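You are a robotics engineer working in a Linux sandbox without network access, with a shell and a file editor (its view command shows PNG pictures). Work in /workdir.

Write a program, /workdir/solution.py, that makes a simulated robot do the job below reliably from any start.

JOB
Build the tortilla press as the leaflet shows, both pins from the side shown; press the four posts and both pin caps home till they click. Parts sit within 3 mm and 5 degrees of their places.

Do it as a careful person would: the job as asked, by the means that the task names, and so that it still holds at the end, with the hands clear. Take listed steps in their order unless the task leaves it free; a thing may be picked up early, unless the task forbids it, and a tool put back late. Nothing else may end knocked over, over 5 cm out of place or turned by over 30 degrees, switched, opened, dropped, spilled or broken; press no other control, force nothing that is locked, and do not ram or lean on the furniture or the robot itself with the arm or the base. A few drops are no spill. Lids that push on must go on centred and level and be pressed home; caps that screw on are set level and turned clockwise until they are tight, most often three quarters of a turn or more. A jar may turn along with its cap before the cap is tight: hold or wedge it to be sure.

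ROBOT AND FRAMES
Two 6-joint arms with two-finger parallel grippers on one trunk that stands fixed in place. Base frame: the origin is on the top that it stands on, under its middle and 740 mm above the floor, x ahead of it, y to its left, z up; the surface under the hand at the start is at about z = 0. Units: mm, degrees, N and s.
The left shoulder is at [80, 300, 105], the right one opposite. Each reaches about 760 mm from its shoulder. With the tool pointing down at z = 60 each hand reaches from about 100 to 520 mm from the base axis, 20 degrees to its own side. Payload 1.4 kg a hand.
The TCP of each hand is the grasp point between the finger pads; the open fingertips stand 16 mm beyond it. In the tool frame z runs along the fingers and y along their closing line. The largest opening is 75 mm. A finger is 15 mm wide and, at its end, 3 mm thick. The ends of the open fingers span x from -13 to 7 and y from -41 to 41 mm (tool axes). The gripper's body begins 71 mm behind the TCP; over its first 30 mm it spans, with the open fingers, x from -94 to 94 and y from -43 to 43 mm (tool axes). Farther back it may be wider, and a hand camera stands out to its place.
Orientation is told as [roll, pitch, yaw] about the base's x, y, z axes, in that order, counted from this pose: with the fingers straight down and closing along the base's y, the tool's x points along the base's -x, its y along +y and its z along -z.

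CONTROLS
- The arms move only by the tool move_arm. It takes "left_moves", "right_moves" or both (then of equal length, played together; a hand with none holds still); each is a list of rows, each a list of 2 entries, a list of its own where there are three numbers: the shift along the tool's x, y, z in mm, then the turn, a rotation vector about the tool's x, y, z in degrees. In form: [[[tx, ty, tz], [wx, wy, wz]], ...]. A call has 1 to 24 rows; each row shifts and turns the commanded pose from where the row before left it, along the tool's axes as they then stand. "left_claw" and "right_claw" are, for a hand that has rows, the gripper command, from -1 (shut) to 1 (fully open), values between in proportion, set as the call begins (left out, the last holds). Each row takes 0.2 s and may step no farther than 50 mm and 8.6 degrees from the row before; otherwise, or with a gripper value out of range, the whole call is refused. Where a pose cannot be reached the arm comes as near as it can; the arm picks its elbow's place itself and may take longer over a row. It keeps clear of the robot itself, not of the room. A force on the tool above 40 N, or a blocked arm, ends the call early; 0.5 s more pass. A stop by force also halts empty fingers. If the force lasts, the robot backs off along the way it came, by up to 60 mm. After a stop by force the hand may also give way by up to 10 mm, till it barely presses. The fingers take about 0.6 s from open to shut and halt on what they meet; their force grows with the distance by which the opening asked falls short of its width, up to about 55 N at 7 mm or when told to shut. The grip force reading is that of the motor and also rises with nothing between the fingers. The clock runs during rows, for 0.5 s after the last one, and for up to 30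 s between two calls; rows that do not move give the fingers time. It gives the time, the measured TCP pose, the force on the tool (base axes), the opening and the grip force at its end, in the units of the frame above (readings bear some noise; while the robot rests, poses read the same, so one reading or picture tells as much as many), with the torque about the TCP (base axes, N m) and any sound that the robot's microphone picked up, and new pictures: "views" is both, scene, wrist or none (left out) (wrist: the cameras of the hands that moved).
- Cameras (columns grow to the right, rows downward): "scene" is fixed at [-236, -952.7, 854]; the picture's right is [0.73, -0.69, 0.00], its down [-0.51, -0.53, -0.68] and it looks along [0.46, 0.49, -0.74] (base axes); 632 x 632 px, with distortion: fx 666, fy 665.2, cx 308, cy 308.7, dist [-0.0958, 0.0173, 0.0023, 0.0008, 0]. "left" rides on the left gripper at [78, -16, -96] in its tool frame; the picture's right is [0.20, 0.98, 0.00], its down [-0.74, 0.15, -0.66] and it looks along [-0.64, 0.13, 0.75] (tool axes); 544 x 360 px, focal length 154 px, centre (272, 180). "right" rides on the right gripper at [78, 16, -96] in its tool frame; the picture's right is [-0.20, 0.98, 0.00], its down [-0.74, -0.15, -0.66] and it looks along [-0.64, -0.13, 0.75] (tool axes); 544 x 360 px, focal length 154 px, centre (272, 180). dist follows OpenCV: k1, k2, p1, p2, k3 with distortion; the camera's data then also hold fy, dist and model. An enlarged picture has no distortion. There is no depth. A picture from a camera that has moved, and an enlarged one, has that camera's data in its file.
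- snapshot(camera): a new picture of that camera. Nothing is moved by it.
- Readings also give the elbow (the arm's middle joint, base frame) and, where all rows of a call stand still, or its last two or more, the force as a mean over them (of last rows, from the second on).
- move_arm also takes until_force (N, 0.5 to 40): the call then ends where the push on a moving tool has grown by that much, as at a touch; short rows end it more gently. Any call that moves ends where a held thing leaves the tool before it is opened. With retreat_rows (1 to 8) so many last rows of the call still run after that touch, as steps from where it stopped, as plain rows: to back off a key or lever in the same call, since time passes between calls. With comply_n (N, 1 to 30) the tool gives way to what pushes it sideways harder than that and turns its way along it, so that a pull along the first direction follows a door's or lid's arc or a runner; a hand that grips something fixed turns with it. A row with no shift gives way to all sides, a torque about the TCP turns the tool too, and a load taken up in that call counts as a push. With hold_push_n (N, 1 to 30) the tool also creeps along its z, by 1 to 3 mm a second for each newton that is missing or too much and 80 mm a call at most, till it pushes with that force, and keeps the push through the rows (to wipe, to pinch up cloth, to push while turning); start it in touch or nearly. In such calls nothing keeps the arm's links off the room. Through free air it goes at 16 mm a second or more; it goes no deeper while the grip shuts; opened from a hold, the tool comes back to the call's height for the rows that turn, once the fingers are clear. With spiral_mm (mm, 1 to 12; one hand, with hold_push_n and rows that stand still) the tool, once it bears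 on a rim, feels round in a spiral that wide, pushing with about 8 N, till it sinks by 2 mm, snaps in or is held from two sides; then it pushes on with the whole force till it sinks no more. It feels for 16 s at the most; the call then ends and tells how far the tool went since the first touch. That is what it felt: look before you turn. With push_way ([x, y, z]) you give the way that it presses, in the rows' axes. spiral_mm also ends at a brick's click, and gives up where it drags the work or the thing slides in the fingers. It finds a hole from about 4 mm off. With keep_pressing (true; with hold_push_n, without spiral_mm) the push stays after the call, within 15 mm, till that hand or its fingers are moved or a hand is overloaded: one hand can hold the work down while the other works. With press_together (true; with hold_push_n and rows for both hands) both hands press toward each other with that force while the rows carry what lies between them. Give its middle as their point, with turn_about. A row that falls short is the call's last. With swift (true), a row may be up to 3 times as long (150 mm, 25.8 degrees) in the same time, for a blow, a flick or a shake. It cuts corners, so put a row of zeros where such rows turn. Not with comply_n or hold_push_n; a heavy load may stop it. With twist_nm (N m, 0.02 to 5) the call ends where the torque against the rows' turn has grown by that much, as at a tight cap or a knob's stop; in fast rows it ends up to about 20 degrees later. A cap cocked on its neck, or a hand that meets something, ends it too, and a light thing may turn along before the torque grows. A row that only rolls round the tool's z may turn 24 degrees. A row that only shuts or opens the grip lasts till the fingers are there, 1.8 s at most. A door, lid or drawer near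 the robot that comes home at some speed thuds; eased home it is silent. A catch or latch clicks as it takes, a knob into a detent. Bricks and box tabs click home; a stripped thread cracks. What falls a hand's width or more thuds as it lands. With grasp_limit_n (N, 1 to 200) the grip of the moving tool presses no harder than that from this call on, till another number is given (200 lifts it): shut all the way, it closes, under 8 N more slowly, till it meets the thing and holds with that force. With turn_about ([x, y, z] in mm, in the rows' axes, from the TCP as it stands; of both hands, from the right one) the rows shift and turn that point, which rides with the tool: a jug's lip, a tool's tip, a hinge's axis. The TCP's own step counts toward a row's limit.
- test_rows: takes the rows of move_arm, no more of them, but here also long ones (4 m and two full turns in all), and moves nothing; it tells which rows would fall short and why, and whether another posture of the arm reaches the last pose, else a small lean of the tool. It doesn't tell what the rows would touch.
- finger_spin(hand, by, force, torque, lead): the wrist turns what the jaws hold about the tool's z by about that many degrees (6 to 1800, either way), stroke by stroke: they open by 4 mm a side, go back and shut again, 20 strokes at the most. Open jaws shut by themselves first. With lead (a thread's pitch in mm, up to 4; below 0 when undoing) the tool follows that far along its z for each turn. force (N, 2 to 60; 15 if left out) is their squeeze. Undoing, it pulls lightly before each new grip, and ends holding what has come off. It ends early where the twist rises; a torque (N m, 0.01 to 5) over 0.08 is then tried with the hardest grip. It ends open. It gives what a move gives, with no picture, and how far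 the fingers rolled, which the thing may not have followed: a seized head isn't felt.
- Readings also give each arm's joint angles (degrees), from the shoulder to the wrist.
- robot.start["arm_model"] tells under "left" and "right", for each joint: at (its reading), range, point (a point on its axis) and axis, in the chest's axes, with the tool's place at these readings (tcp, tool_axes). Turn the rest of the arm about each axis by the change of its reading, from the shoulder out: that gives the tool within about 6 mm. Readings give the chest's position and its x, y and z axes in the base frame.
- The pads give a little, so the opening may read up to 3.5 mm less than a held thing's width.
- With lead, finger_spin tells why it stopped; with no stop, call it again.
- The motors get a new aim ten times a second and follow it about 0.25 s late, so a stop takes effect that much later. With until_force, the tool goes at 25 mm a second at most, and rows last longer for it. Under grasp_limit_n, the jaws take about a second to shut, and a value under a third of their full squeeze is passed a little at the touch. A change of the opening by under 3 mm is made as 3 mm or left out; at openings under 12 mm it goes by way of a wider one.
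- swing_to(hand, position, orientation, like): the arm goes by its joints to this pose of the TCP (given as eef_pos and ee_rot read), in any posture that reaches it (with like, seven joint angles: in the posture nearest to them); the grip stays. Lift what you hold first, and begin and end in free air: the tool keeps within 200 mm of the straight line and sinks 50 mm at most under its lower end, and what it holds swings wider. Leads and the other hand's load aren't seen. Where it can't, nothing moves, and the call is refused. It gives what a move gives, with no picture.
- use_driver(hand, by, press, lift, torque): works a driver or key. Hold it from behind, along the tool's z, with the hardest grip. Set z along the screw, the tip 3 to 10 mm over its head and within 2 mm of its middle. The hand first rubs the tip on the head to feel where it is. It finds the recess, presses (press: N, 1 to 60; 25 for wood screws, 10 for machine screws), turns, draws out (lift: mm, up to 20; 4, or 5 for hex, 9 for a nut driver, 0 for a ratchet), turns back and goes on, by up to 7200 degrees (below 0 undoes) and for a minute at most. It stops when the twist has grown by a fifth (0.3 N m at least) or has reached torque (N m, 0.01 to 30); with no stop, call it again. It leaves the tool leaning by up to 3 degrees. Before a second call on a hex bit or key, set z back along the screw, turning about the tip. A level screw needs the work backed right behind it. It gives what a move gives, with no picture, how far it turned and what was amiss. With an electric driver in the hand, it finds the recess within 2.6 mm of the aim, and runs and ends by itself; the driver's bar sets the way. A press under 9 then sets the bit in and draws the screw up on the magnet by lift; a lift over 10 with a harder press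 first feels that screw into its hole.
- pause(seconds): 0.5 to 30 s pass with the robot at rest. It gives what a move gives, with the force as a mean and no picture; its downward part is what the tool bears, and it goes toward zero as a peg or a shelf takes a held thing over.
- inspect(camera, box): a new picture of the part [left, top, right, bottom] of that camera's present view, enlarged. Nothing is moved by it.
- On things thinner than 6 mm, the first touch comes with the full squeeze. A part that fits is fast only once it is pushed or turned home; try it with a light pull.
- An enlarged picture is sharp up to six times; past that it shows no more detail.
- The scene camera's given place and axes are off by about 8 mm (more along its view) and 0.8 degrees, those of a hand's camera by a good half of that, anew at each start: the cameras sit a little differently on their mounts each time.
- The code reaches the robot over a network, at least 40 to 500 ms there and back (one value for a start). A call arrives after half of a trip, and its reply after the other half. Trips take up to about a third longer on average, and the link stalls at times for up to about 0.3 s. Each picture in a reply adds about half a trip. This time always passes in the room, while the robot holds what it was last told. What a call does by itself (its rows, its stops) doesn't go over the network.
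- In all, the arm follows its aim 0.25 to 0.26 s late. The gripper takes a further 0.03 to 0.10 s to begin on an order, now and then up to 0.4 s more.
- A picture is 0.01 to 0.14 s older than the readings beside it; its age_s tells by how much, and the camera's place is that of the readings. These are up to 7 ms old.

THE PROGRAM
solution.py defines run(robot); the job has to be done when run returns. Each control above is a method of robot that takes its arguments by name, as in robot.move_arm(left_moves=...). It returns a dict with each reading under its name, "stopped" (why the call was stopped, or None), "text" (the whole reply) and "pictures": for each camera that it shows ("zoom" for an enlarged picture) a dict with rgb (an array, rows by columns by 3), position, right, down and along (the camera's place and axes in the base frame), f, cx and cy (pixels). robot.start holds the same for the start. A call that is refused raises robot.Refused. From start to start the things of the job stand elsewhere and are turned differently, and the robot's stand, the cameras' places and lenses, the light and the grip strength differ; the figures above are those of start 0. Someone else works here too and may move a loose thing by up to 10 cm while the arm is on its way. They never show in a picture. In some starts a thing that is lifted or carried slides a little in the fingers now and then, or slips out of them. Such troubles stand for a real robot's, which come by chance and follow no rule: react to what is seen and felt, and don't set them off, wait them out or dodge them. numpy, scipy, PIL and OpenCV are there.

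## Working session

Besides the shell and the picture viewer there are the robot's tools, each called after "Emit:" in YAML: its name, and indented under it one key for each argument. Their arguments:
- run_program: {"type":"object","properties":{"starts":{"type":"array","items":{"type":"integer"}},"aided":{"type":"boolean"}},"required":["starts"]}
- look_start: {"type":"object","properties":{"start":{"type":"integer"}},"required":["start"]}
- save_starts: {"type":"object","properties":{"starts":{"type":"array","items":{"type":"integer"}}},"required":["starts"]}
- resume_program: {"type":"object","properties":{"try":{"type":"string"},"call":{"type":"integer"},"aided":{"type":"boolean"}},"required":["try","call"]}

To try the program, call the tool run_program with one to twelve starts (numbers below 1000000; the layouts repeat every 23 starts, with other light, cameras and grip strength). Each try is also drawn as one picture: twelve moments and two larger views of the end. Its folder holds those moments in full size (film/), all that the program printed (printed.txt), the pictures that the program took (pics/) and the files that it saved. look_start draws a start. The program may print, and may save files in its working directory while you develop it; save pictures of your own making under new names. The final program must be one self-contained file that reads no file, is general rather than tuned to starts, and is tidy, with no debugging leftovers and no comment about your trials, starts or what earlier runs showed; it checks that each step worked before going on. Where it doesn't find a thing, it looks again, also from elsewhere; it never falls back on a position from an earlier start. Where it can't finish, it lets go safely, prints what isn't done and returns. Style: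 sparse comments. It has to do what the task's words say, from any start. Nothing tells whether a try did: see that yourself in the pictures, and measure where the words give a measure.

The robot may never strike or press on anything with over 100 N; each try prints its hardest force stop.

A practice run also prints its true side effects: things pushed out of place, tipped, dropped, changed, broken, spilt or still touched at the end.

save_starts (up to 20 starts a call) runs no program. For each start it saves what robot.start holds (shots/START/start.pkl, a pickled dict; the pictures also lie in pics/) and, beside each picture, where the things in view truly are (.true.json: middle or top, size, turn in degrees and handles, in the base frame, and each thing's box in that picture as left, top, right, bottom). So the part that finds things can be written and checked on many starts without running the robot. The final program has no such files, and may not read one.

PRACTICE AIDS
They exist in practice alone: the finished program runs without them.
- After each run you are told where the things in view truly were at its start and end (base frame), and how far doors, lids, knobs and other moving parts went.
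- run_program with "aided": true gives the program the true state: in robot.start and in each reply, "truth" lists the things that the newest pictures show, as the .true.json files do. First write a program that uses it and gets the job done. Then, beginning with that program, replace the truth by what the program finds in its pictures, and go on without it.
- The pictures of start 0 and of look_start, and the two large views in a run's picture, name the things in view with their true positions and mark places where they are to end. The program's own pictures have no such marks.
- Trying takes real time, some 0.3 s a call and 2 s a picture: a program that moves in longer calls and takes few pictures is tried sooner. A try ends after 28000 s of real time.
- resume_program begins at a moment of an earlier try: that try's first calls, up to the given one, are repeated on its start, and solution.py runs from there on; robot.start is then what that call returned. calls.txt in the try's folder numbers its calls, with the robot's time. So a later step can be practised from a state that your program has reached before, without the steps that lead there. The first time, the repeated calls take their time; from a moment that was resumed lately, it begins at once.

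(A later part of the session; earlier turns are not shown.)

View /workdir/dev/o.jpg

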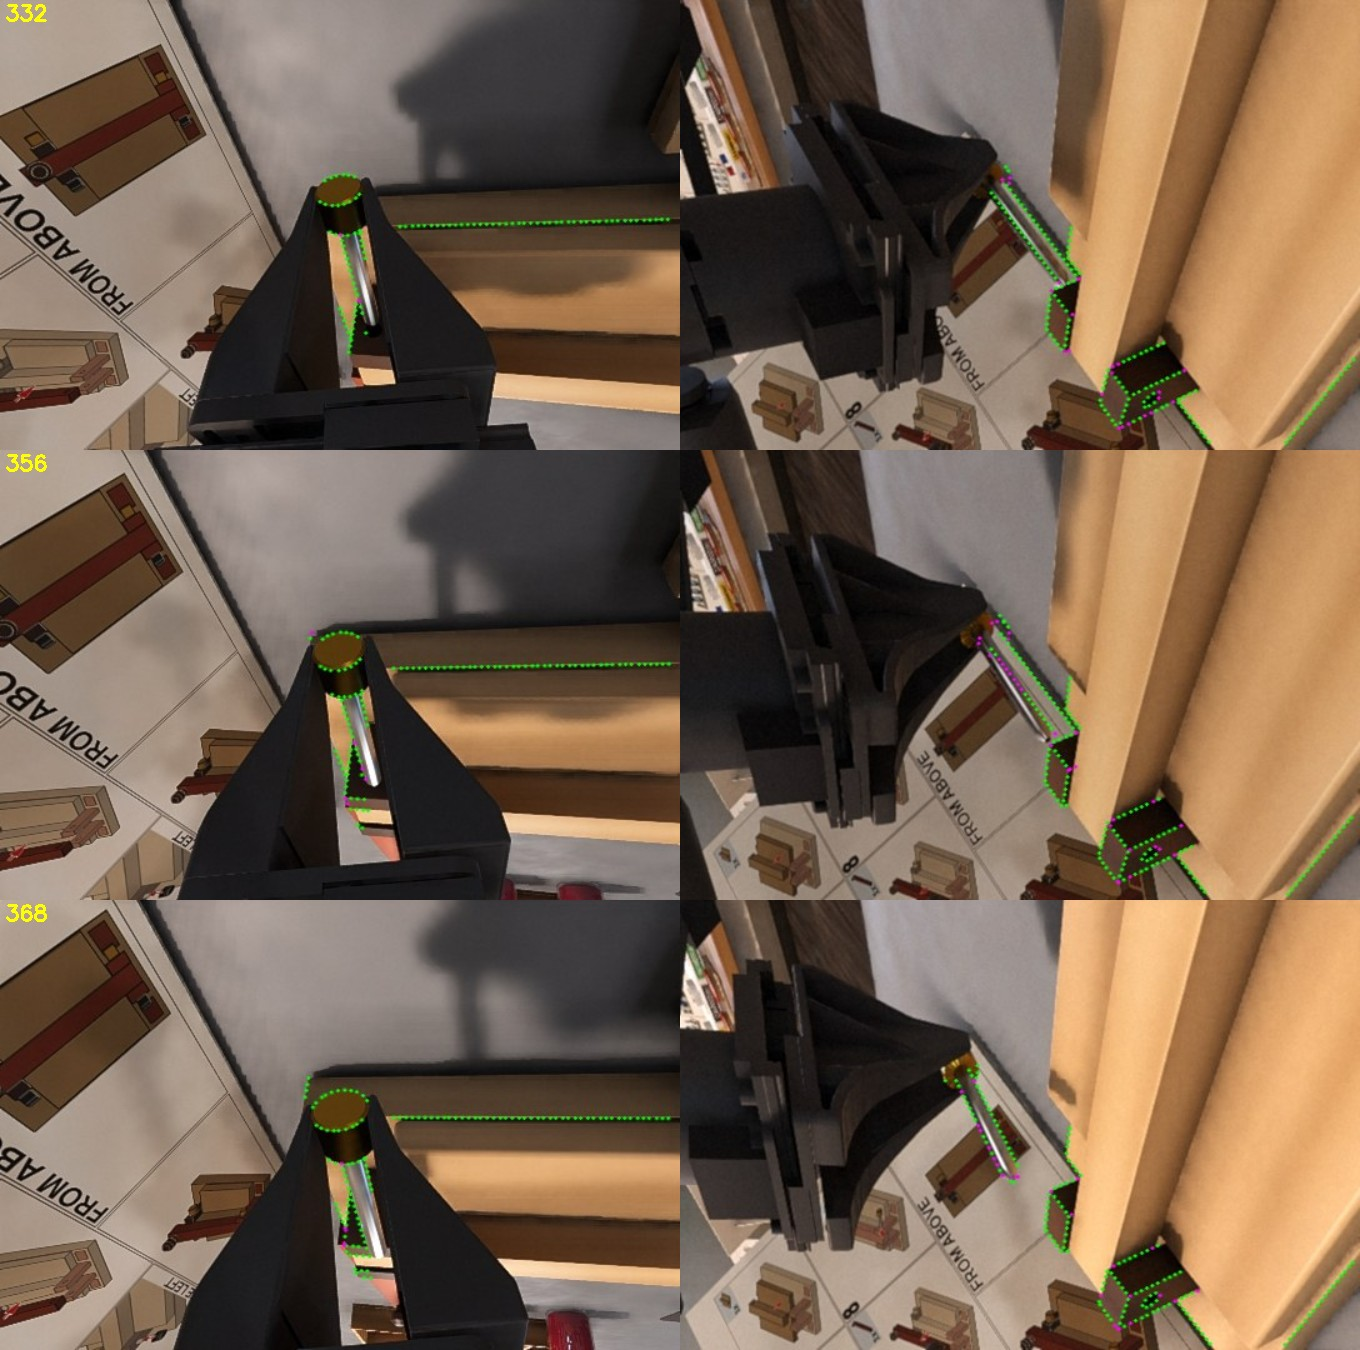

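```bash
cd /workdir; cat src/d_vision.py
```

```text
class Thing:
    def __init__(self, name="", shape=None, T=None):
        self.name, self.shape, self.T, self.covariance = name, shape, T, None


class View:
    """A picture, taken by a camera that sits at mount on its carrier."""
    BINS, GAMMA = 12, 1.8
    TONES = np.float32([[0.33, 1.4, 0], [0.34, -1.4, 1.4], [0.33, 0, -1.4]])

    def __init__(self, picture, carrier, mount, screens=()):
        self.rgb, self.f = picture["rgb"], picture["f"]
        self.centre = np.array([picture["cx"], picture["cy"]]) - 0.5
        self.size = np.array(self.rgb.shape[1::-1])
        self.carrier, self.mount, self.screens = carrier, mount, list(screens)
        light = cv2.GaussianBlur((self.rgb.astype(np.float32) + 25) ** self.GAMMA, (0, 0), 0.8)
        self.slopes = [cv2.Scharr(light, cv2.CV_32F, *d, scale=1 / 32 / self.GAMMA) for d in ((1, 0), (0, 1))]
        self.light = light
        contrast = np.linalg.norm(self.slopes[0][::3, ::3] / light[::3, ::3] @ self.TONES, axis=2)
        self.grain = max(0.006, 2.2 * float(np.median(contrast)))
        self.distances = None

    @property
    def T(self):
        return self.carrier.T @ self.mount

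    def pixels(self, C):
        return self.f * C[..., :2] / np.maximum(C[..., 2:], 1.0) + self.centre

    def project(self, P):
        return self.pixels(apply(inv(self.T), P))

    def inside(self, uv, border=2):
        return ((uv >= border) & (uv <= self.size - 1 - border)).all(-1)

    def hidden(self, P, screens):
        out, eye = np.zeros(len(P), bool), self.T[:3, 3]
        for thing, margin in screens:
            back = inv(thing.T)
            e, Q = apply(back, eye), apply(back, P)
            rays = (Q - e) / np.linalg.norm(Q - e, axis=1, keepdims=True)
            for solid in thing.shape.solids:
                c = solid.centre - e
                near = ~out & (c @ c - np.maximum(rays @ c, 0) ** 2 < (solid.radius + 2 * abs(margin)) ** 2)
                if near.any() and solid.distance(e) > margin + 12:
                    out[near] = solid.hides(e, Q[near], margin)
        return out

    def shows(self, P, but=None):
        return self.inside(self.project(P)) & ~self.hidden(P, [(t, m) for t, m in self.screens if t is not but])

    def samples(self, thing, spacing=4.0, in_full=False):
        """Points, directions and weights of the thing's edges that show, or would if nothing cut them off."""
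        rel = inv(self.T) @ thing.T
        P, D, W = thing.shape.outline(inv(rel)[:3, 3])
        C = apply(rel, P)
        uv = self.pixels(C)
        step = np.linalg.norm(self.pixels(apply(rel, P + Shape.STEP * D)) - uv, axis=1)
        step = np.where((self.inside(uv, 3) | in_full) & (C[:, 2] > 20), step, 0)
        keep = np.flatnonzero(np.diff(np.cumsum(step) // spacing, prepend=0))
        screens = [(t, m) for t, m in self.screens if t is not thing and not in_full] + [(thing, -0.1)]
        keep = keep[~self.hidden(apply(thing.T, P[keep]), screens)]
        return P[keep], D[keep], W[keep]

    def edge_distances(self):
        """For each direction, how many half pixels every pixel is from an edge that runs that way."""
        if self.distances is None:
            gx, gy = (cv2.transform(g / self.light, self.TONES.T) for g in self.slopes)
            xx, yy, xy = (np.einsum("ijk,ijk->ij", a, b) for a, b in ((gx, gx), (gy, gy), (gx, gy)))
            del gx, gy
            size = np.sqrt(np.hypot(xx - yy, 2 * xy)) * 20 / self.grain
            angle = 0.5 * np.arctan2(cv2.blur(2 * xy, (3, 3)), cv2.blur(xx - yy, (3, 3)))
            dx, dy = np.int16(size * np.cos(angle)), np.int16(size * np.sin(angle))
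            edge = cv2.Canny(dx, dy, 35, 70, L2gradient=True) > 0
            turn = angle[edge] * self.BINS / np.pi + self.BINS / 2
            self.distances = np.ones((self.BINS, *edge.shape), np.uint8)
            for k, plane in enumerate(self.distances):
                plane[edge] = np.abs((turn - k + self.BINS / 2) % self.BINS - self.BINS / 2) > 1.15
                plane[:] = np.minimum(2 * cv2.distanceTransform(plane, cv2.DIST_L2, 3) + 0.5, 255)
        return self.distances

    def agreement(self, samples, poses, tolerance):
        """How well the sampled edges meet the picture's, for each of many poses."""
        P, D, W = samples
        rel = np.float32(inv(self.T) @ poses)
        turn = rel[:, :3, :3].transpose(0, 2, 1)
        C = np.float32(P) @ turn + rel[:, None, :3, 3]
        uv = self.pixels(C)
        d = self.pixels(C + np.float32(D) @ turn) - uv
        k = np.rint(np.arctan2(d[..., 1], d[..., 0]) * self.BINS / np.pi).astype(int) % self.BINS
        at = np.clip(np.rint(uv), 0, self.size - 1).astype(int)
        gap = self.edge_distances()[k, at[..., 1], at[..., 0]] / np.float32(2 * tolerance)
        return np.where(self.inside(uv), 1 / (1 + gap ** 2), 0.25) @ W / max(W.sum(), 1e-9)

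    def crossings(self, uv, normal, reach):
        """Offsets and strengths of the edges met along each normal."""
        s = np.arange(-reach - 1, reach + 2, dtype=np.float32)
        tangent = normal[:, ::-1] * (-1, 1)
        lines = [np.float32(uv[:, None] + s[:, None] * normal[:, None] + k * tangent[:, None]) for k in (-1.5, 0, 1.5)]
        gx, gy, light = (sum(cv2.remap(m, at, None, cv2.INTER_LINEAR, None, cv2.BORDER_REPLICATE) for at in lines)
                         for m in (*self.slopes, self.light))
        across, along = (gx * d[:, :1, None] + gy * d[:, 1:, None] for d in np.float32([normal, tangent]))
        g, contrast, skew = (np.linalg.norm(v @ self.TONES, axis=2) for v in (across, across / light, along / light))
        a, b, c = g[:, :-2], g[:, 1:-1], g[:, 2:]
        clean = np.maximum(contrast - 1.5 * skew - 0.3 * self.grain, 0)[:, 1:-1] * ((b > a) & (b >= c))
        offset = s[1:-1] + np.clip((c - a) / np.maximum(4 * b - 2 * a - 2 * c, 1e-9), -0.5, 0.5)
        return offset, clean ** 2 / (clean ** 2 + 0.035 * clean + self.grain ** 2)


def nudges(V):
    T = np.tile(np.eye(4), (len(V), 1, 1))
    T[:, :3, :3], T[:, :3, 3] = Rotation.from_rotvec(V[:, 3:], degrees=True).as_matrix(), V[:, :3]
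    return T


def nudge(v):
    return pose(rot(v[3:]), v[:3])


def twist(T):
    return np.concatenate([T[:3, 3], rotvec(T[:3, :3])])


def adjoint(T):
    A = np.zeros((6, 6))
    A[:3, :3] = A[3:, 3:] = T[:3, :3]
    A[:3, 3:] = np.radians(np.cross(T[:3, 3], T[:3, :3].T).T)
    return A


def search(views, thing, spreads, count=1500):
    """The best pose of the thing within the spreads, each a frame and six deviations in it."""
    sights = [(view, [a[::1 + len(a) // 110] for a in view.samples(thing)]) for view in views]
    sights = [(view, samples) for view, samples in sights if len(samples[0]) >= 8]
    if not sights:
        return thing.T
    rng = np.random.default_rng(0)

    def poses(U):
        T = thing.T
        for i, (F, sigma) in enumerate(spreads):
            T = F @ nudges(U[:, 6 * i:6 * i + 6] @ root_of(sigma).T) @ inv(F) @ T
        return T

    U = rng.normal(size=(2 * count, 6 * len(spreads)))
    scatters = [np.median([np.linalg.norm(view.project(apply(T, P)) - view.project(apply(thing.T, P)), axis=1)
                           for T in poses(U[:20])])
                for view, (P, _, _) in sights]
    U *= rng.uniform(0.2, 1.4, (len(U), 1))
    for scale in (0.4, 0.25, 0.14, 0.08, 0.04):
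        scores = [view.agreement(samples, poses(U), max(1.5, 0.5 * scale * scatter))
                  for (view, samples), scatter in zip(sights, scatters)]
        score = np.average(scores, 0, [min(len(samples[0]), 50) for _, samples in sights]) - 0.004 * (U ** 2).sum(1)
        best = U[np.argsort(-score)[:30]]
        U = np.vstack([best, np.repeat(best, count // 30, 0) + scale * rng.normal(size=(count // 30 * 30, U.shape[1]))])
    return poses(best[:1])[0]


def root_of(sigma):
    return np.diag(np.asarray(sigma, float)) if np.ndim(sigma) == 1 else sigma


class Tie:
    """Holds b where it now is on a (None: in the room), within six deviations in the frame F."""

    def __init__(self, a, b, F, sigma):
        self.a, self.b, self.stiffness = a or Thing(T=np.eye(4)), b, np.linalg.inv(root_of(sigma))
        self.on_a, self.on_b = inv(self.a.T) @ F, inv(b.T) @ F

    def strain(self):
        return self.stiffness @ twist(inv(self.a.T @ self.on_a) @ self.b.T @ self.on_b)

    def rows(self):
        a, b = (self.stiffness @ adjoint(inv(F)) for F in (self.on_a, self.on_b))
        return -self.strain(), [(self.a, -a), (self.b, b)]


def edge_rows(view, thing, samples, width):
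    P, D, W = samples
    rel = inv(view.T) @ thing.T
    C = apply(rel, P)
    depth = np.maximum(C[:, 2], 10)
    uv = view.pixels(C)
    d = view.pixels(apply(rel, P + 0.1 * D)) - uv
    normal = d[:, ::-1] * (1, -1) / np.maximum(np.linalg.norm(d, axis=1, keepdims=True), 1e-9)
    width = np.hypot(width, 0.18 * view.f / depth)
    offset, strength = view.crossings(uv, normal, int(2.5 * np.median(width)) + 1)
    like = strength * np.exp(-0.5 * (offset / width[:, None]) ** 2)
    pick = like.argmax(1)[:, None]
    miss, like = np.take_along_axis(offset, pick, 1)[:, 0], like.max(1)
    trust = like / (like + 0.08)
    G = np.column_stack([normal, -(normal * C[:, :2]).sum(1) / depth]) * (view.f / depth)[:, None] @ rel[:3, :3]
    scale = np.sqrt(W * trust * (0.3 + like)) / (2 * width)
    J = np.hstack([G, np.radians(np.cross(P, G))]) * scale[:, None]
    r = miss * scale
    # Outlines may all look a little too wide or too narrow, which must not be taken for distance.
    swell = 0.2 * view.f / depth * scale * np.sign(((uv - uv.mean(0)) * normal).sum(1))
    damp = (1 - (1 + swell @ swell) ** -0.5) / (swell @ swell + 1e-9)
    r, J = r - damp * swell * (swell @ r), J - damp * np.outer(swell, swell @ J)
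    return r, [(thing, J), (view.carrier, -J @ adjoint(inv(thing.T) @ view.carrier.T))], trust * 1.08, miss


def fit(sights, free, ties, width=6.0):
    """Moves the free things till their edges meet the pictures'; gives each sight's share met and sample count."""
    index = {id(t): 6 * i for i, t in enumerate(free)}
    widths = np.geomspace(width, 0.8, max(2, int(np.log2(width / 0.8) * 1.3) + 1))
    for stage, w in enumerate(widths):
        if stage % 2 == 0 or w == widths[-1]:
            samples = [view.samples(thing) for view, thing in sights]
        for _ in range(3):
            blocks, quality = [tie.rows() for tie in ties], []
            for (view, thing), s in zip(sights, samples):
                quality.append((0.0, 0))
                if len(s[0]) >= 4:
                    r, terms, trust, _ = edge_rows(view, thing, s, w)
                    blocks.append((r, terms))
                    quality[-1] = (float(trust @ s[2] / s[2].sum()), len(trust))
            H, g = 1e-4 * np.eye(6 * len(free)), np.zeros(6 * len(free))
            for r, terms in blocks:
                J = np.zeros((len(r), len(g)))
                for t, part in terms:
                    if id(t) in index:
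                        J[:, index[id(t)]:index[id(t)] + 6] += part
                H += J.T @ J
                g += J.T @ r
            for t, v in zip(free, np.linalg.solve(H, g).reshape(-1, 6)):
                t.T = t.T @ nudge(v)
    covariance = np.linalg.inv(H)
    for i, t in enumerate(free):
        t.covariance = covariance[6 * i:6 * i + 6, 6 * i:6 * i + 6]
    return quality


def lengthwise(views, thing, slender):
    """The share of edges met among those that fix a thing along its length; of a slender one, also at either end."""
    sights = [(edge_rows(view, thing, s, 0.8)[2], *s)
              for view in views for s in [view.samples(thing)] if len(s[0]) >= 4]
    if not sights:
        return 0.0
    trust, P, D, W = map(np.concatenate, zip(*sights))
    C = thing.shape.corners()
    k = np.ptp(C, axis=0).argmax()
    along = (P[:, k] - C[:, k].min()) / np.ptp(C[:, k])
    weights = W * np.array([1 - D[:, k] ** 2, slender & (along < 0.2), slender & (along > 0.8)])
    return ((weights @ trust + 6 * trust @ W / W.sum()) / (weights.sum(1) + 6)).min()


def camera_pose(picture):
    axes = np.column_stack([picture["right"], picture["down"], picture["along"]])
    return pose(Rotation.from_matrix(axes).as_matrix(), picture["position"])
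```

```bash
cd /workdir; wc -l src/*; diff -r dev/src_050 src
```

```text
    67 src/a_geom.py
    52 src/b_kin.py
   242 src/c_shapes.py
   252 src/d_vision.py
   238 src/e_arm.py
   405 src/f_cell.py
   422 src/g_find.py
   196 src/h_plan.py
   643 src/i_job.py
     9 src/j_run.py
  2526 total
diff -r dev/src_050/e_arm.py src/e_arm.py
185c185
<     def arrive(self, T, back):
---
>     def arrive(self, T, back, turn=0 * Z):
188c188,189
<         if self.send(self.lines([shift(*(back + around)) @ T, shift(*0.3 * back) @ T, T], 12))["stopped"]:
---
>         first = shift(*(back + around)) @ about(T[:3, 3], turn) @ T
>         if self.send(self.lines([first, shift(*0.3 * back) @ T, T], 12))["stopped"]:
diff -r dev/src_050/i_job.py src/i_job.py
4c4,9
< FIRM = 38.0
---
> FIRM, LEAD = 38.0, 1.1
> 
> 
> def tip_up(seat, angle):
>     """Pushing a pin tilts the soft wrist and dips the tip, which jams it; a tip that is led high frees itself."""
>     return about(seat[:3, 3], angle * X) @ seat
479c484
<             arm.arrive(at(81), -12 * base.T[:3, 1])
---
>             arm.arrive(at(81), -12 * base.T[:3, 1], -3 * base.T[:3, 0])
481,482c486,487
<             if all(np.hypot(*self.miss(pin, seat, y * Y)[::2]) < most + 0.15 * tries
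<                    for y, most in ((84, 1.2), (0, 1.8))):
---
>             head, tip = (self.miss(pin, seat, y * Y)[::2] for y in (0, 84))
>             if max(np.hypot(*head) - 0.6, np.hypot(*tip * (1, 0.5 if tip[1] > 0 else 0.9))) < 1.2 + 0.12 * tries:
488c493
<         base, pin = self.base, arm.held
---
>         base, pin, origin = self.base, arm.held, self.base.T @ seat
490,491c495,497
<         def at(out):
<             return arm.aim_for(base.T @ shift(0, -out) @ seat @ inv(arm.grip))
---
>         def at(place):
>             lead = LEAD * (length > 0) + 0.5 * stalls * (length > 0 and out > 64)
>             return arm.aim_for(base.T @ shift(0, -place) @ tip_up(seat, lead) @ inv(arm.grip))
497,498d502
<             if stalls == 5:
<                 return False
499a504,505
>             if stalls == 5 or apart(origin, hole)[0] > 12:
>                 return False
529c535
<         eye = None if started else self.aim_pin(arm, seat)
---
>         eye = None if started else self.aim_pin(arm, tip_up(seat, LEAD))
```

```bash
cd /workdir; cat src/a_geom.py src/d_vision.py
```

```text
"""Builds the tortilla press: posts, lid, pin, cap, lever, pin, cap.

Edge models of the parts are fitted to the pictures. The fits also correct the arms' readings, a planner
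chooses hands, grasps and regrasps, and every step is checked by sight, grip or click, and repeated if need be.
Poses are 4 x 4 matrices; units are mm, degrees and N.
"""
import re
from collections import Counter, namedtuple
from functools import lru_cache
from itertools import product

import cv2
import numpy as np
from scipy.spatial import ConvexHull
from scipy.spatial.transform import Rotation

X, Y, Z = np.eye(3)
DOWN = np.diag([-1.0, 1.0, -1.0])


def unit(v):
    v = np.asarray(v, float)
    return v / max(np.linalg.norm(v), 1e-12)


def rot(vec_deg):
    return cv2.Rodrigues(np.radians(np.asarray(vec_deg, float)))[0]


def rotvec(R):
    return Rotation.from_matrix(R).as_rotvec(degrees=True)


def pose(R=None, p=(0, 0, 0)):
    T = np.eye(4)
    if R is not None:
        T[:3, :3] = R
    T[:3, 3] = p
    return T


def shift(x=0.0, y=0.0, z=0.0):
    return pose(None, (x, y, z))


def inv(T):
    return pose(T[:3, :3].T, -T[:3, :3].T @ T[:3, 3])


def apply(T, P):
    return np.asarray(P, float) @ T[:3, :3].T + T[:3, 3]


def flat(x, y, yaw, z=0.0):
    return pose(rot(Z * yaw), (x, y, z))


def about(point, turn):
    return shift(*point) @ pose(rot(turn)) @ shift(*np.negative(point))


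def apart(A, B):
    return np.linalg.norm(A[:3, 3] - B[:3, 3]), np.linalg.norm(rotvec(A[:3, :3].T @ B[:3, :3]))


def between(A, B, s):
    return pose(A[:3, :3] @ rot(s * rotvec(A[:3, :3].T @ B[:3, :3])), A[:3, 3] + s * (B[:3, 3] - A[:3, 3]))


class Thing:
    def __init__(self, name="", shape=None, T=None):
        self.name, self.shape, self.T, self.covariance = name, shape, T, None


class View:
    """A picture, taken by a camera that sits at mount on its carrier."""
    BINS, GAMMA = 12, 1.8
    TONES = np.float32([[0.33, 1.4, 0], [0.34, -1.4, 1.4], [0.33, 0, -1.4]])

    def __init__(self, picture, carrier, mount, screens=()):
        self.rgb, self.f = picture["rgb"], picture["f"]
        self.centre = np.array([picture["cx"], picture["cy"]]) - 0.5
        self.size = np.array(self.rgb.shape[1::-1])
        self.carrier, self.mount, self.screens = carrier, mount, list(screens)
        light = cv2.GaussianBlur((self.rgb.astype(np.float32) + 25) ** self.GAMMA, (0, 0), 0.8)
        self.slopes = [cv2.Scharr(light, cv2.CV_32F, *d, scale=1 / 32 / self.GAMMA) for d in ((1, 0), (0, 1))]
        self.light = light
        contrast = np.linalg.norm(self.slopes[0][::3, ::3] / light[::3, ::3] @ self.TONES, axis=2)
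        self.grain = max(0.006, 2.2 * float(np.median(contrast)))
        self.distances = None

    @property
    def T(self):
        return self.carrier.T @ self.mount

    def pixels(self, C):
        return self.f * C[..., :2] / np.maximum(C[..., 2:], 1.0) + self.centre

    def project(self, P):
        return self.pixels(apply(inv(self.T), P))

    def inside(self, uv, border=2):
        return ((uv >= border) & (uv <= self.size - 1 - border)).all(-1)

    def hidden(self, P, screens):
        out, eye = np.zeros(len(P), bool), self.T[:3, 3]
        for thing, margin in screens:
            back = inv(thing.T)
            e, Q = apply(back, eye), apply(back, P)
            rays = (Q - e) / np.linalg.norm(Q - e, axis=1, keepdims=True)
            for solid in thing.shape.solids:
                c = solid.centre - e
                near = ~out & (c @ c - np.maximum(rays @ c, 0) ** 2 < (solid.radius + 2 * abs(margin)) ** 2)
                if near.any() and solid.distance(e) > margin + 12:
                    out[near] = solid.hides(e, Q[near], margin)
        return out

    def shows(self, P, but=None):
        return self.inside(self.project(P)) & ~self.hidden(P, [(t, m) for t, m in self.screens if t is not but])

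    def samples(self, thing, spacing=4.0, in_full=False):
        """Points, directions and weights of the thing's edges that show, or would if nothing cut them off."""
        rel = inv(self.T) @ thing.T
        P, D, W = thing.shape.outline(inv(rel)[:3, 3])
        C = apply(rel, P)
        uv = self.pixels(C)
        step = np.linalg.norm(self.pixels(apply(rel, P + Shape.STEP * D)) - uv, axis=1)
        step = np.where((self.inside(uv, 3) | in_full) & (C[:, 2] > 20), step, 0)
        keep = np.flatnonzero(np.diff(np.cumsum(step) // spacing, prepend=0))
        screens = [(t, m) for t, m in self.screens if t is not thing and not in_full] + [(thing, -0.1)]
        keep = keep[~self.hidden(apply(thing.T, P[keep]), screens)]
        return P[keep], D[keep], W[keep]

    def edge_distances(self):
        """For each direction, how many half pixels every pixel is from an edge that runs that way."""
        if self.distances is None:
            gx, gy = (cv2.transform(g / self.light, self.TONES.T) for g in self.slopes)
            xx, yy, xy = (np.einsum("ijk,ijk->ij", a, b) for a, b in ((gx, gx), (gy, gy), (gx, gy)))
            del gx, gy
            size = np.sqrt(np.hypot(xx - yy, 2 * xy)) * 20 / self.grain
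            angle = 0.5 * np.arctan2(cv2.blur(2 * xy, (3, 3)), cv2.blur(xx - yy, (3, 3)))
            dx, dy = np.int16(size * np.cos(angle)), np.int16(size * np.sin(angle))
            edge = cv2.Canny(dx, dy, 35, 70, L2gradient=True) > 0
            turn = angle[edge] * self.BINS / np.pi + self.BINS / 2
            self.distances = np.ones((self.BINS, *edge.shape), np.uint8)
            for k, plane in enumerate(self.distances):
                plane[edge] = np.abs((turn - k + self.BINS / 2) % self.BINS - self.BINS / 2) > 1.15
                plane[:] = np.minimum(2 * cv2.distanceTransform(plane, cv2.DIST_L2, 3) + 0.5, 255)
        return self.distances

    def agreement(self, samples, poses, tolerance):
        """How well the sampled edges meet the picture's, for each of many poses."""
        P, D, W = samples
        rel = np.float32(inv(self.T) @ poses)
        turn = rel[:, :3, :3].transpose(0, 2, 1)
        C = np.float32(P) @ turn + rel[:, None, :3, 3]
        uv = self.pixels(C)
        d = self.pixels(C + np.float32(D) @ turn) - uv
        k = np.rint(np.arctan2(d[..., 1], d[..., 0]) * self.BINS / np.pi).astype(int) % self.BINS
        at = np.clip(np.rint(uv), 0, self.size - 1).astype(int)
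        gap = self.edge_distances()[k, at[..., 1], at[..., 0]] / np.float32(2 * tolerance)
        return np.where(self.inside(uv), 1 / (1 + gap ** 2), 0.25) @ W / max(W.sum(), 1e-9)

    def crossings(self, uv, normal, reach):
        """Offsets and strengths of the edges met along each normal."""
        s = np.arange(-reach - 1, reach + 2, dtype=np.float32)
        tangent = normal[:, ::-1] * (-1, 1)
        lines = [np.float32(uv[:, None] + s[:, None] * normal[:, None] + k * tangent[:, None]) for k in (-1.5, 0, 1.5)]
        gx, gy, light = (sum(cv2.remap(m, at, None, cv2.INTER_LINEAR, None, cv2.BORDER_REPLICATE) for at in lines)
                         for m in (*self.slopes, self.light))
        across, along = (gx * d[:, :1, None] + gy * d[:, 1:, None] for d in np.float32([normal, tangent]))
        g, contrast, skew = (np.linalg.norm(v @ self.TONES, axis=2) for v in (across, across / light, along / light))
        a, b, c = g[:, :-2], g[:, 1:-1], g[:, 2:]
        clean = np.maximum(contrast - 1.5 * skew - 0.3 * self.grain, 0)[:, 1:-1] * ((b > a) & (b >= c))
        offset = s[1:-1] + np.clip((c - a) / np.maximum(4 * b - 2 * a - 2 * c, 1e-9), -0.5, 0.5)
        return offset, clean ** 2 / (clean ** 2 + 0.035 * clean + self.grain ** 2)


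def nudges(V):
    T = np.tile(np.eye(4), (len(V), 1, 1))
    T[:, :3, :3], T[:, :3, 3] = Rotation.from_rotvec(V[:, 3:], degrees=True).as_matrix(), V[:, :3]
    return T


def nudge(v):
    return pose(rot(v[3:]), v[:3])


def twist(T):
    return np.concatenate([T[:3, 3], rotvec(T[:3, :3])])


def adjoint(T):
    A = np.zeros((6, 6))
    A[:3, :3] = A[3:, 3:] = T[:3, :3]
    A[:3, 3:] = np.radians(np.cross(T[:3, 3], T[:3, :3].T).T)
    return A


def search(views, thing, spreads, count=1500):
    """The best pose of the thing within the spreads, each a frame and six deviations in it."""
    sights = [(view, [a[::1 + len(a) // 110] for a in view.samples(thing)]) for view in views]
    sights = [(view, samples) for view, samples in sights if len(samples[0]) >= 8]
    if not sights:
        return thing.T
    rng = np.random.default_rng(0)

    def poses(U):
        T = thing.T
        for i, (F, sigma) in enumerate(spreads):
            T = F @ nudges(U[:, 6 * i:6 * i + 6] @ root_of(sigma).T) @ inv(F) @ T
        return T

    U = rng.normal(size=(2 * count, 6 * len(spreads)))
    scatters = [np.median([np.linalg.norm(view.project(apply(T, P)) - view.project(apply(thing.T, P)), axis=1)
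                           for T in poses(U[:20])])
                for view, (P, _, _) in sights]
    U *= rng.uniform(0.2, 1.4, (len(U), 1))
    for scale in (0.4, 0.25, 0.14, 0.08, 0.04):
        scores = [view.agreement(samples, poses(U), max(1.5, 0.5 * scale * scatter))
                  for (view, samples), scatter in zip(sights, scatters)]
        score = np.average(scores, 0, [min(len(samples[0]), 50) for _, samples in sights]) - 0.004 * (U ** 2).sum(1)
        best = U[np.argsort(-score)[:30]]
        U = np.vstack([best, np.repeat(best, count // 30, 0) + scale * rng.normal(size=(count // 30 * 30, U.shape[1]))])
    return poses(best[:1])[0]


def root_of(sigma):
    return np.diag(np.asarray(sigma, float)) if np.ndim(sigma) == 1 else sigma


class Tie:
    """Holds b where it now is on a (None: in the room), within six deviations in the frame F."""

    def __init__(self, a, b, F, sigma):
        self.a, self.b, self.stiffness = a or Thing(T=np.eye(4)), b, np.linalg.inv(root_of(sigma))
        self.on_a, self.on_b = inv(self.a.T) @ F, inv(b.T) @ F

    def strain(self):
        return self.stiffness @ twist(inv(self.a.T @ self.on_a) @ self.b.T @ self.on_b)

    def rows(self):
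        a, b = (self.stiffness @ adjoint(inv(F)) for F in (self.on_a, self.on_b))
        return -self.strain(), [(self.a, -a), (self.b, b)]


def edge_rows(view, thing, samples, width):
    P, D, W = samples
    rel = inv(view.T) @ thing.T
    C = apply(rel, P)
    depth = np.maximum(C[:, 2], 10)
    uv = view.pixels(C)
    d = view.pixels(apply(rel, P + 0.1 * D)) - uv
    normal = d[:, ::-1] * (1, -1) / np.maximum(np.linalg.norm(d, axis=1, keepdims=True), 1e-9)
    width = np.hypot(width, 0.18 * view.f / depth)
    offset, strength = view.crossings(uv, normal, int(2.5 * np.median(width)) + 1)
    like = strength * np.exp(-0.5 * (offset / width[:, None]) ** 2)
    pick = like.argmax(1)[:, None]
    miss, like = np.take_along_axis(offset, pick, 1)[:, 0], like.max(1)
    trust = like / (like + 0.08)
    G = np.column_stack([normal, -(normal * C[:, :2]).sum(1) / depth]) * (view.f / depth)[:, None] @ rel[:3, :3]
    scale = np.sqrt(W * trust * (0.3 + like)) / (2 * width)
    J = np.hstack([G, np.radians(np.cross(P, G))]) * scale[:, None]
    r = miss * scale
    # Outlines may all look a little too wide or too narrow, which must not be taken for distance.
    swell = 0.2 * view.f / depth * scale * np.sign(((uv - uv.mean(0)) * normal).sum(1))
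    damp = (1 - (1 + swell @ swell) ** -0.5) / (swell @ swell + 1e-9)
    r, J = r - damp * swell * (swell @ r), J - damp * np.outer(swell, swell @ J)
    return r, [(thing, J), (view.carrier, -J @ adjoint(inv(thing.T) @ view.carrier.T))], trust * 1.08, miss


def fit(sights, free, ties, width=6.0):
    """Moves the free things till their edges meet the pictures'; gives each sight's share met and sample count."""
    index = {id(t): 6 * i for i, t in enumerate(free)}
    widths = np.geomspace(width, 0.8, max(2, int(np.log2(width / 0.8) * 1.3) + 1))
    for stage, w in enumerate(widths):
        if stage % 2 == 0 or w == widths[-1]:
            samples = [view.samples(thing) for view, thing in sights]
        for _ in range(3):
            blocks, quality = [tie.rows() for tie in ties], []
            for (view, thing), s in zip(sights, samples):
                quality.append((0.0, 0))
                if len(s[0]) >= 4:
                    r, terms, trust, _ = edge_rows(view, thing, s, w)
                    blocks.append((r, terms))
                    quality[-1] = (float(trust @ s[2] / s[2].sum()), len(trust))
            H, g = 1e-4 * np.eye(6 * len(free)), np.zeros(6 * len(free))
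            for r, terms in blocks:
                J = np.zeros((len(r), len(g)))
                for t, part in terms:
                    if id(t) in index:
                        J[:, index[id(t)]:index[id(t)] + 6] += part
                H += J.T @ J
                g += J.T @ r
            for t, v in zip(free, np.linalg.solve(H, g).reshape(-1, 6)):
                t.T = t.T @ nudge(v)
    covariance = np.linalg.inv(H)
    for i, t in enumerate(free):
        t.covariance = covariance[6 * i:6 * i + 6, 6 * i:6 * i + 6]
    return quality


def lengthwise(views, thing, slender):
    """The share of edges met among those that fix a thing along its length; of a slender one, also at either end."""
    sights = [(edge_rows(view, thing, s, 0.8)[2], *s)
              for view in views for s in [view.samples(thing)] if len(s[0]) >= 4]
    if not sights:
        return 0.0
    trust, P, D, W = map(np.concatenate, zip(*sights))
    C = thing.shape.corners()
    k = np.ptp(C, axis=0).argmax()
    along = (P[:, k] - C[:, k].min()) / np.ptp(C[:, k])
    weights = W * np.array([1 - D[:, k] ** 2, slender & (along < 0.2), slender & (along > 0.8)])
    return ((weights @ trust + 6 * trust @ W / W.sum()) / (weights.sum(1) + 6)).min()


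def camera_pose(picture):
    axes = np.column_stack([picture["right"], picture["down"], picture["along"]])
    return pose(Rotation.from_matrix(axes).as_matrix(), picture["position"])
```

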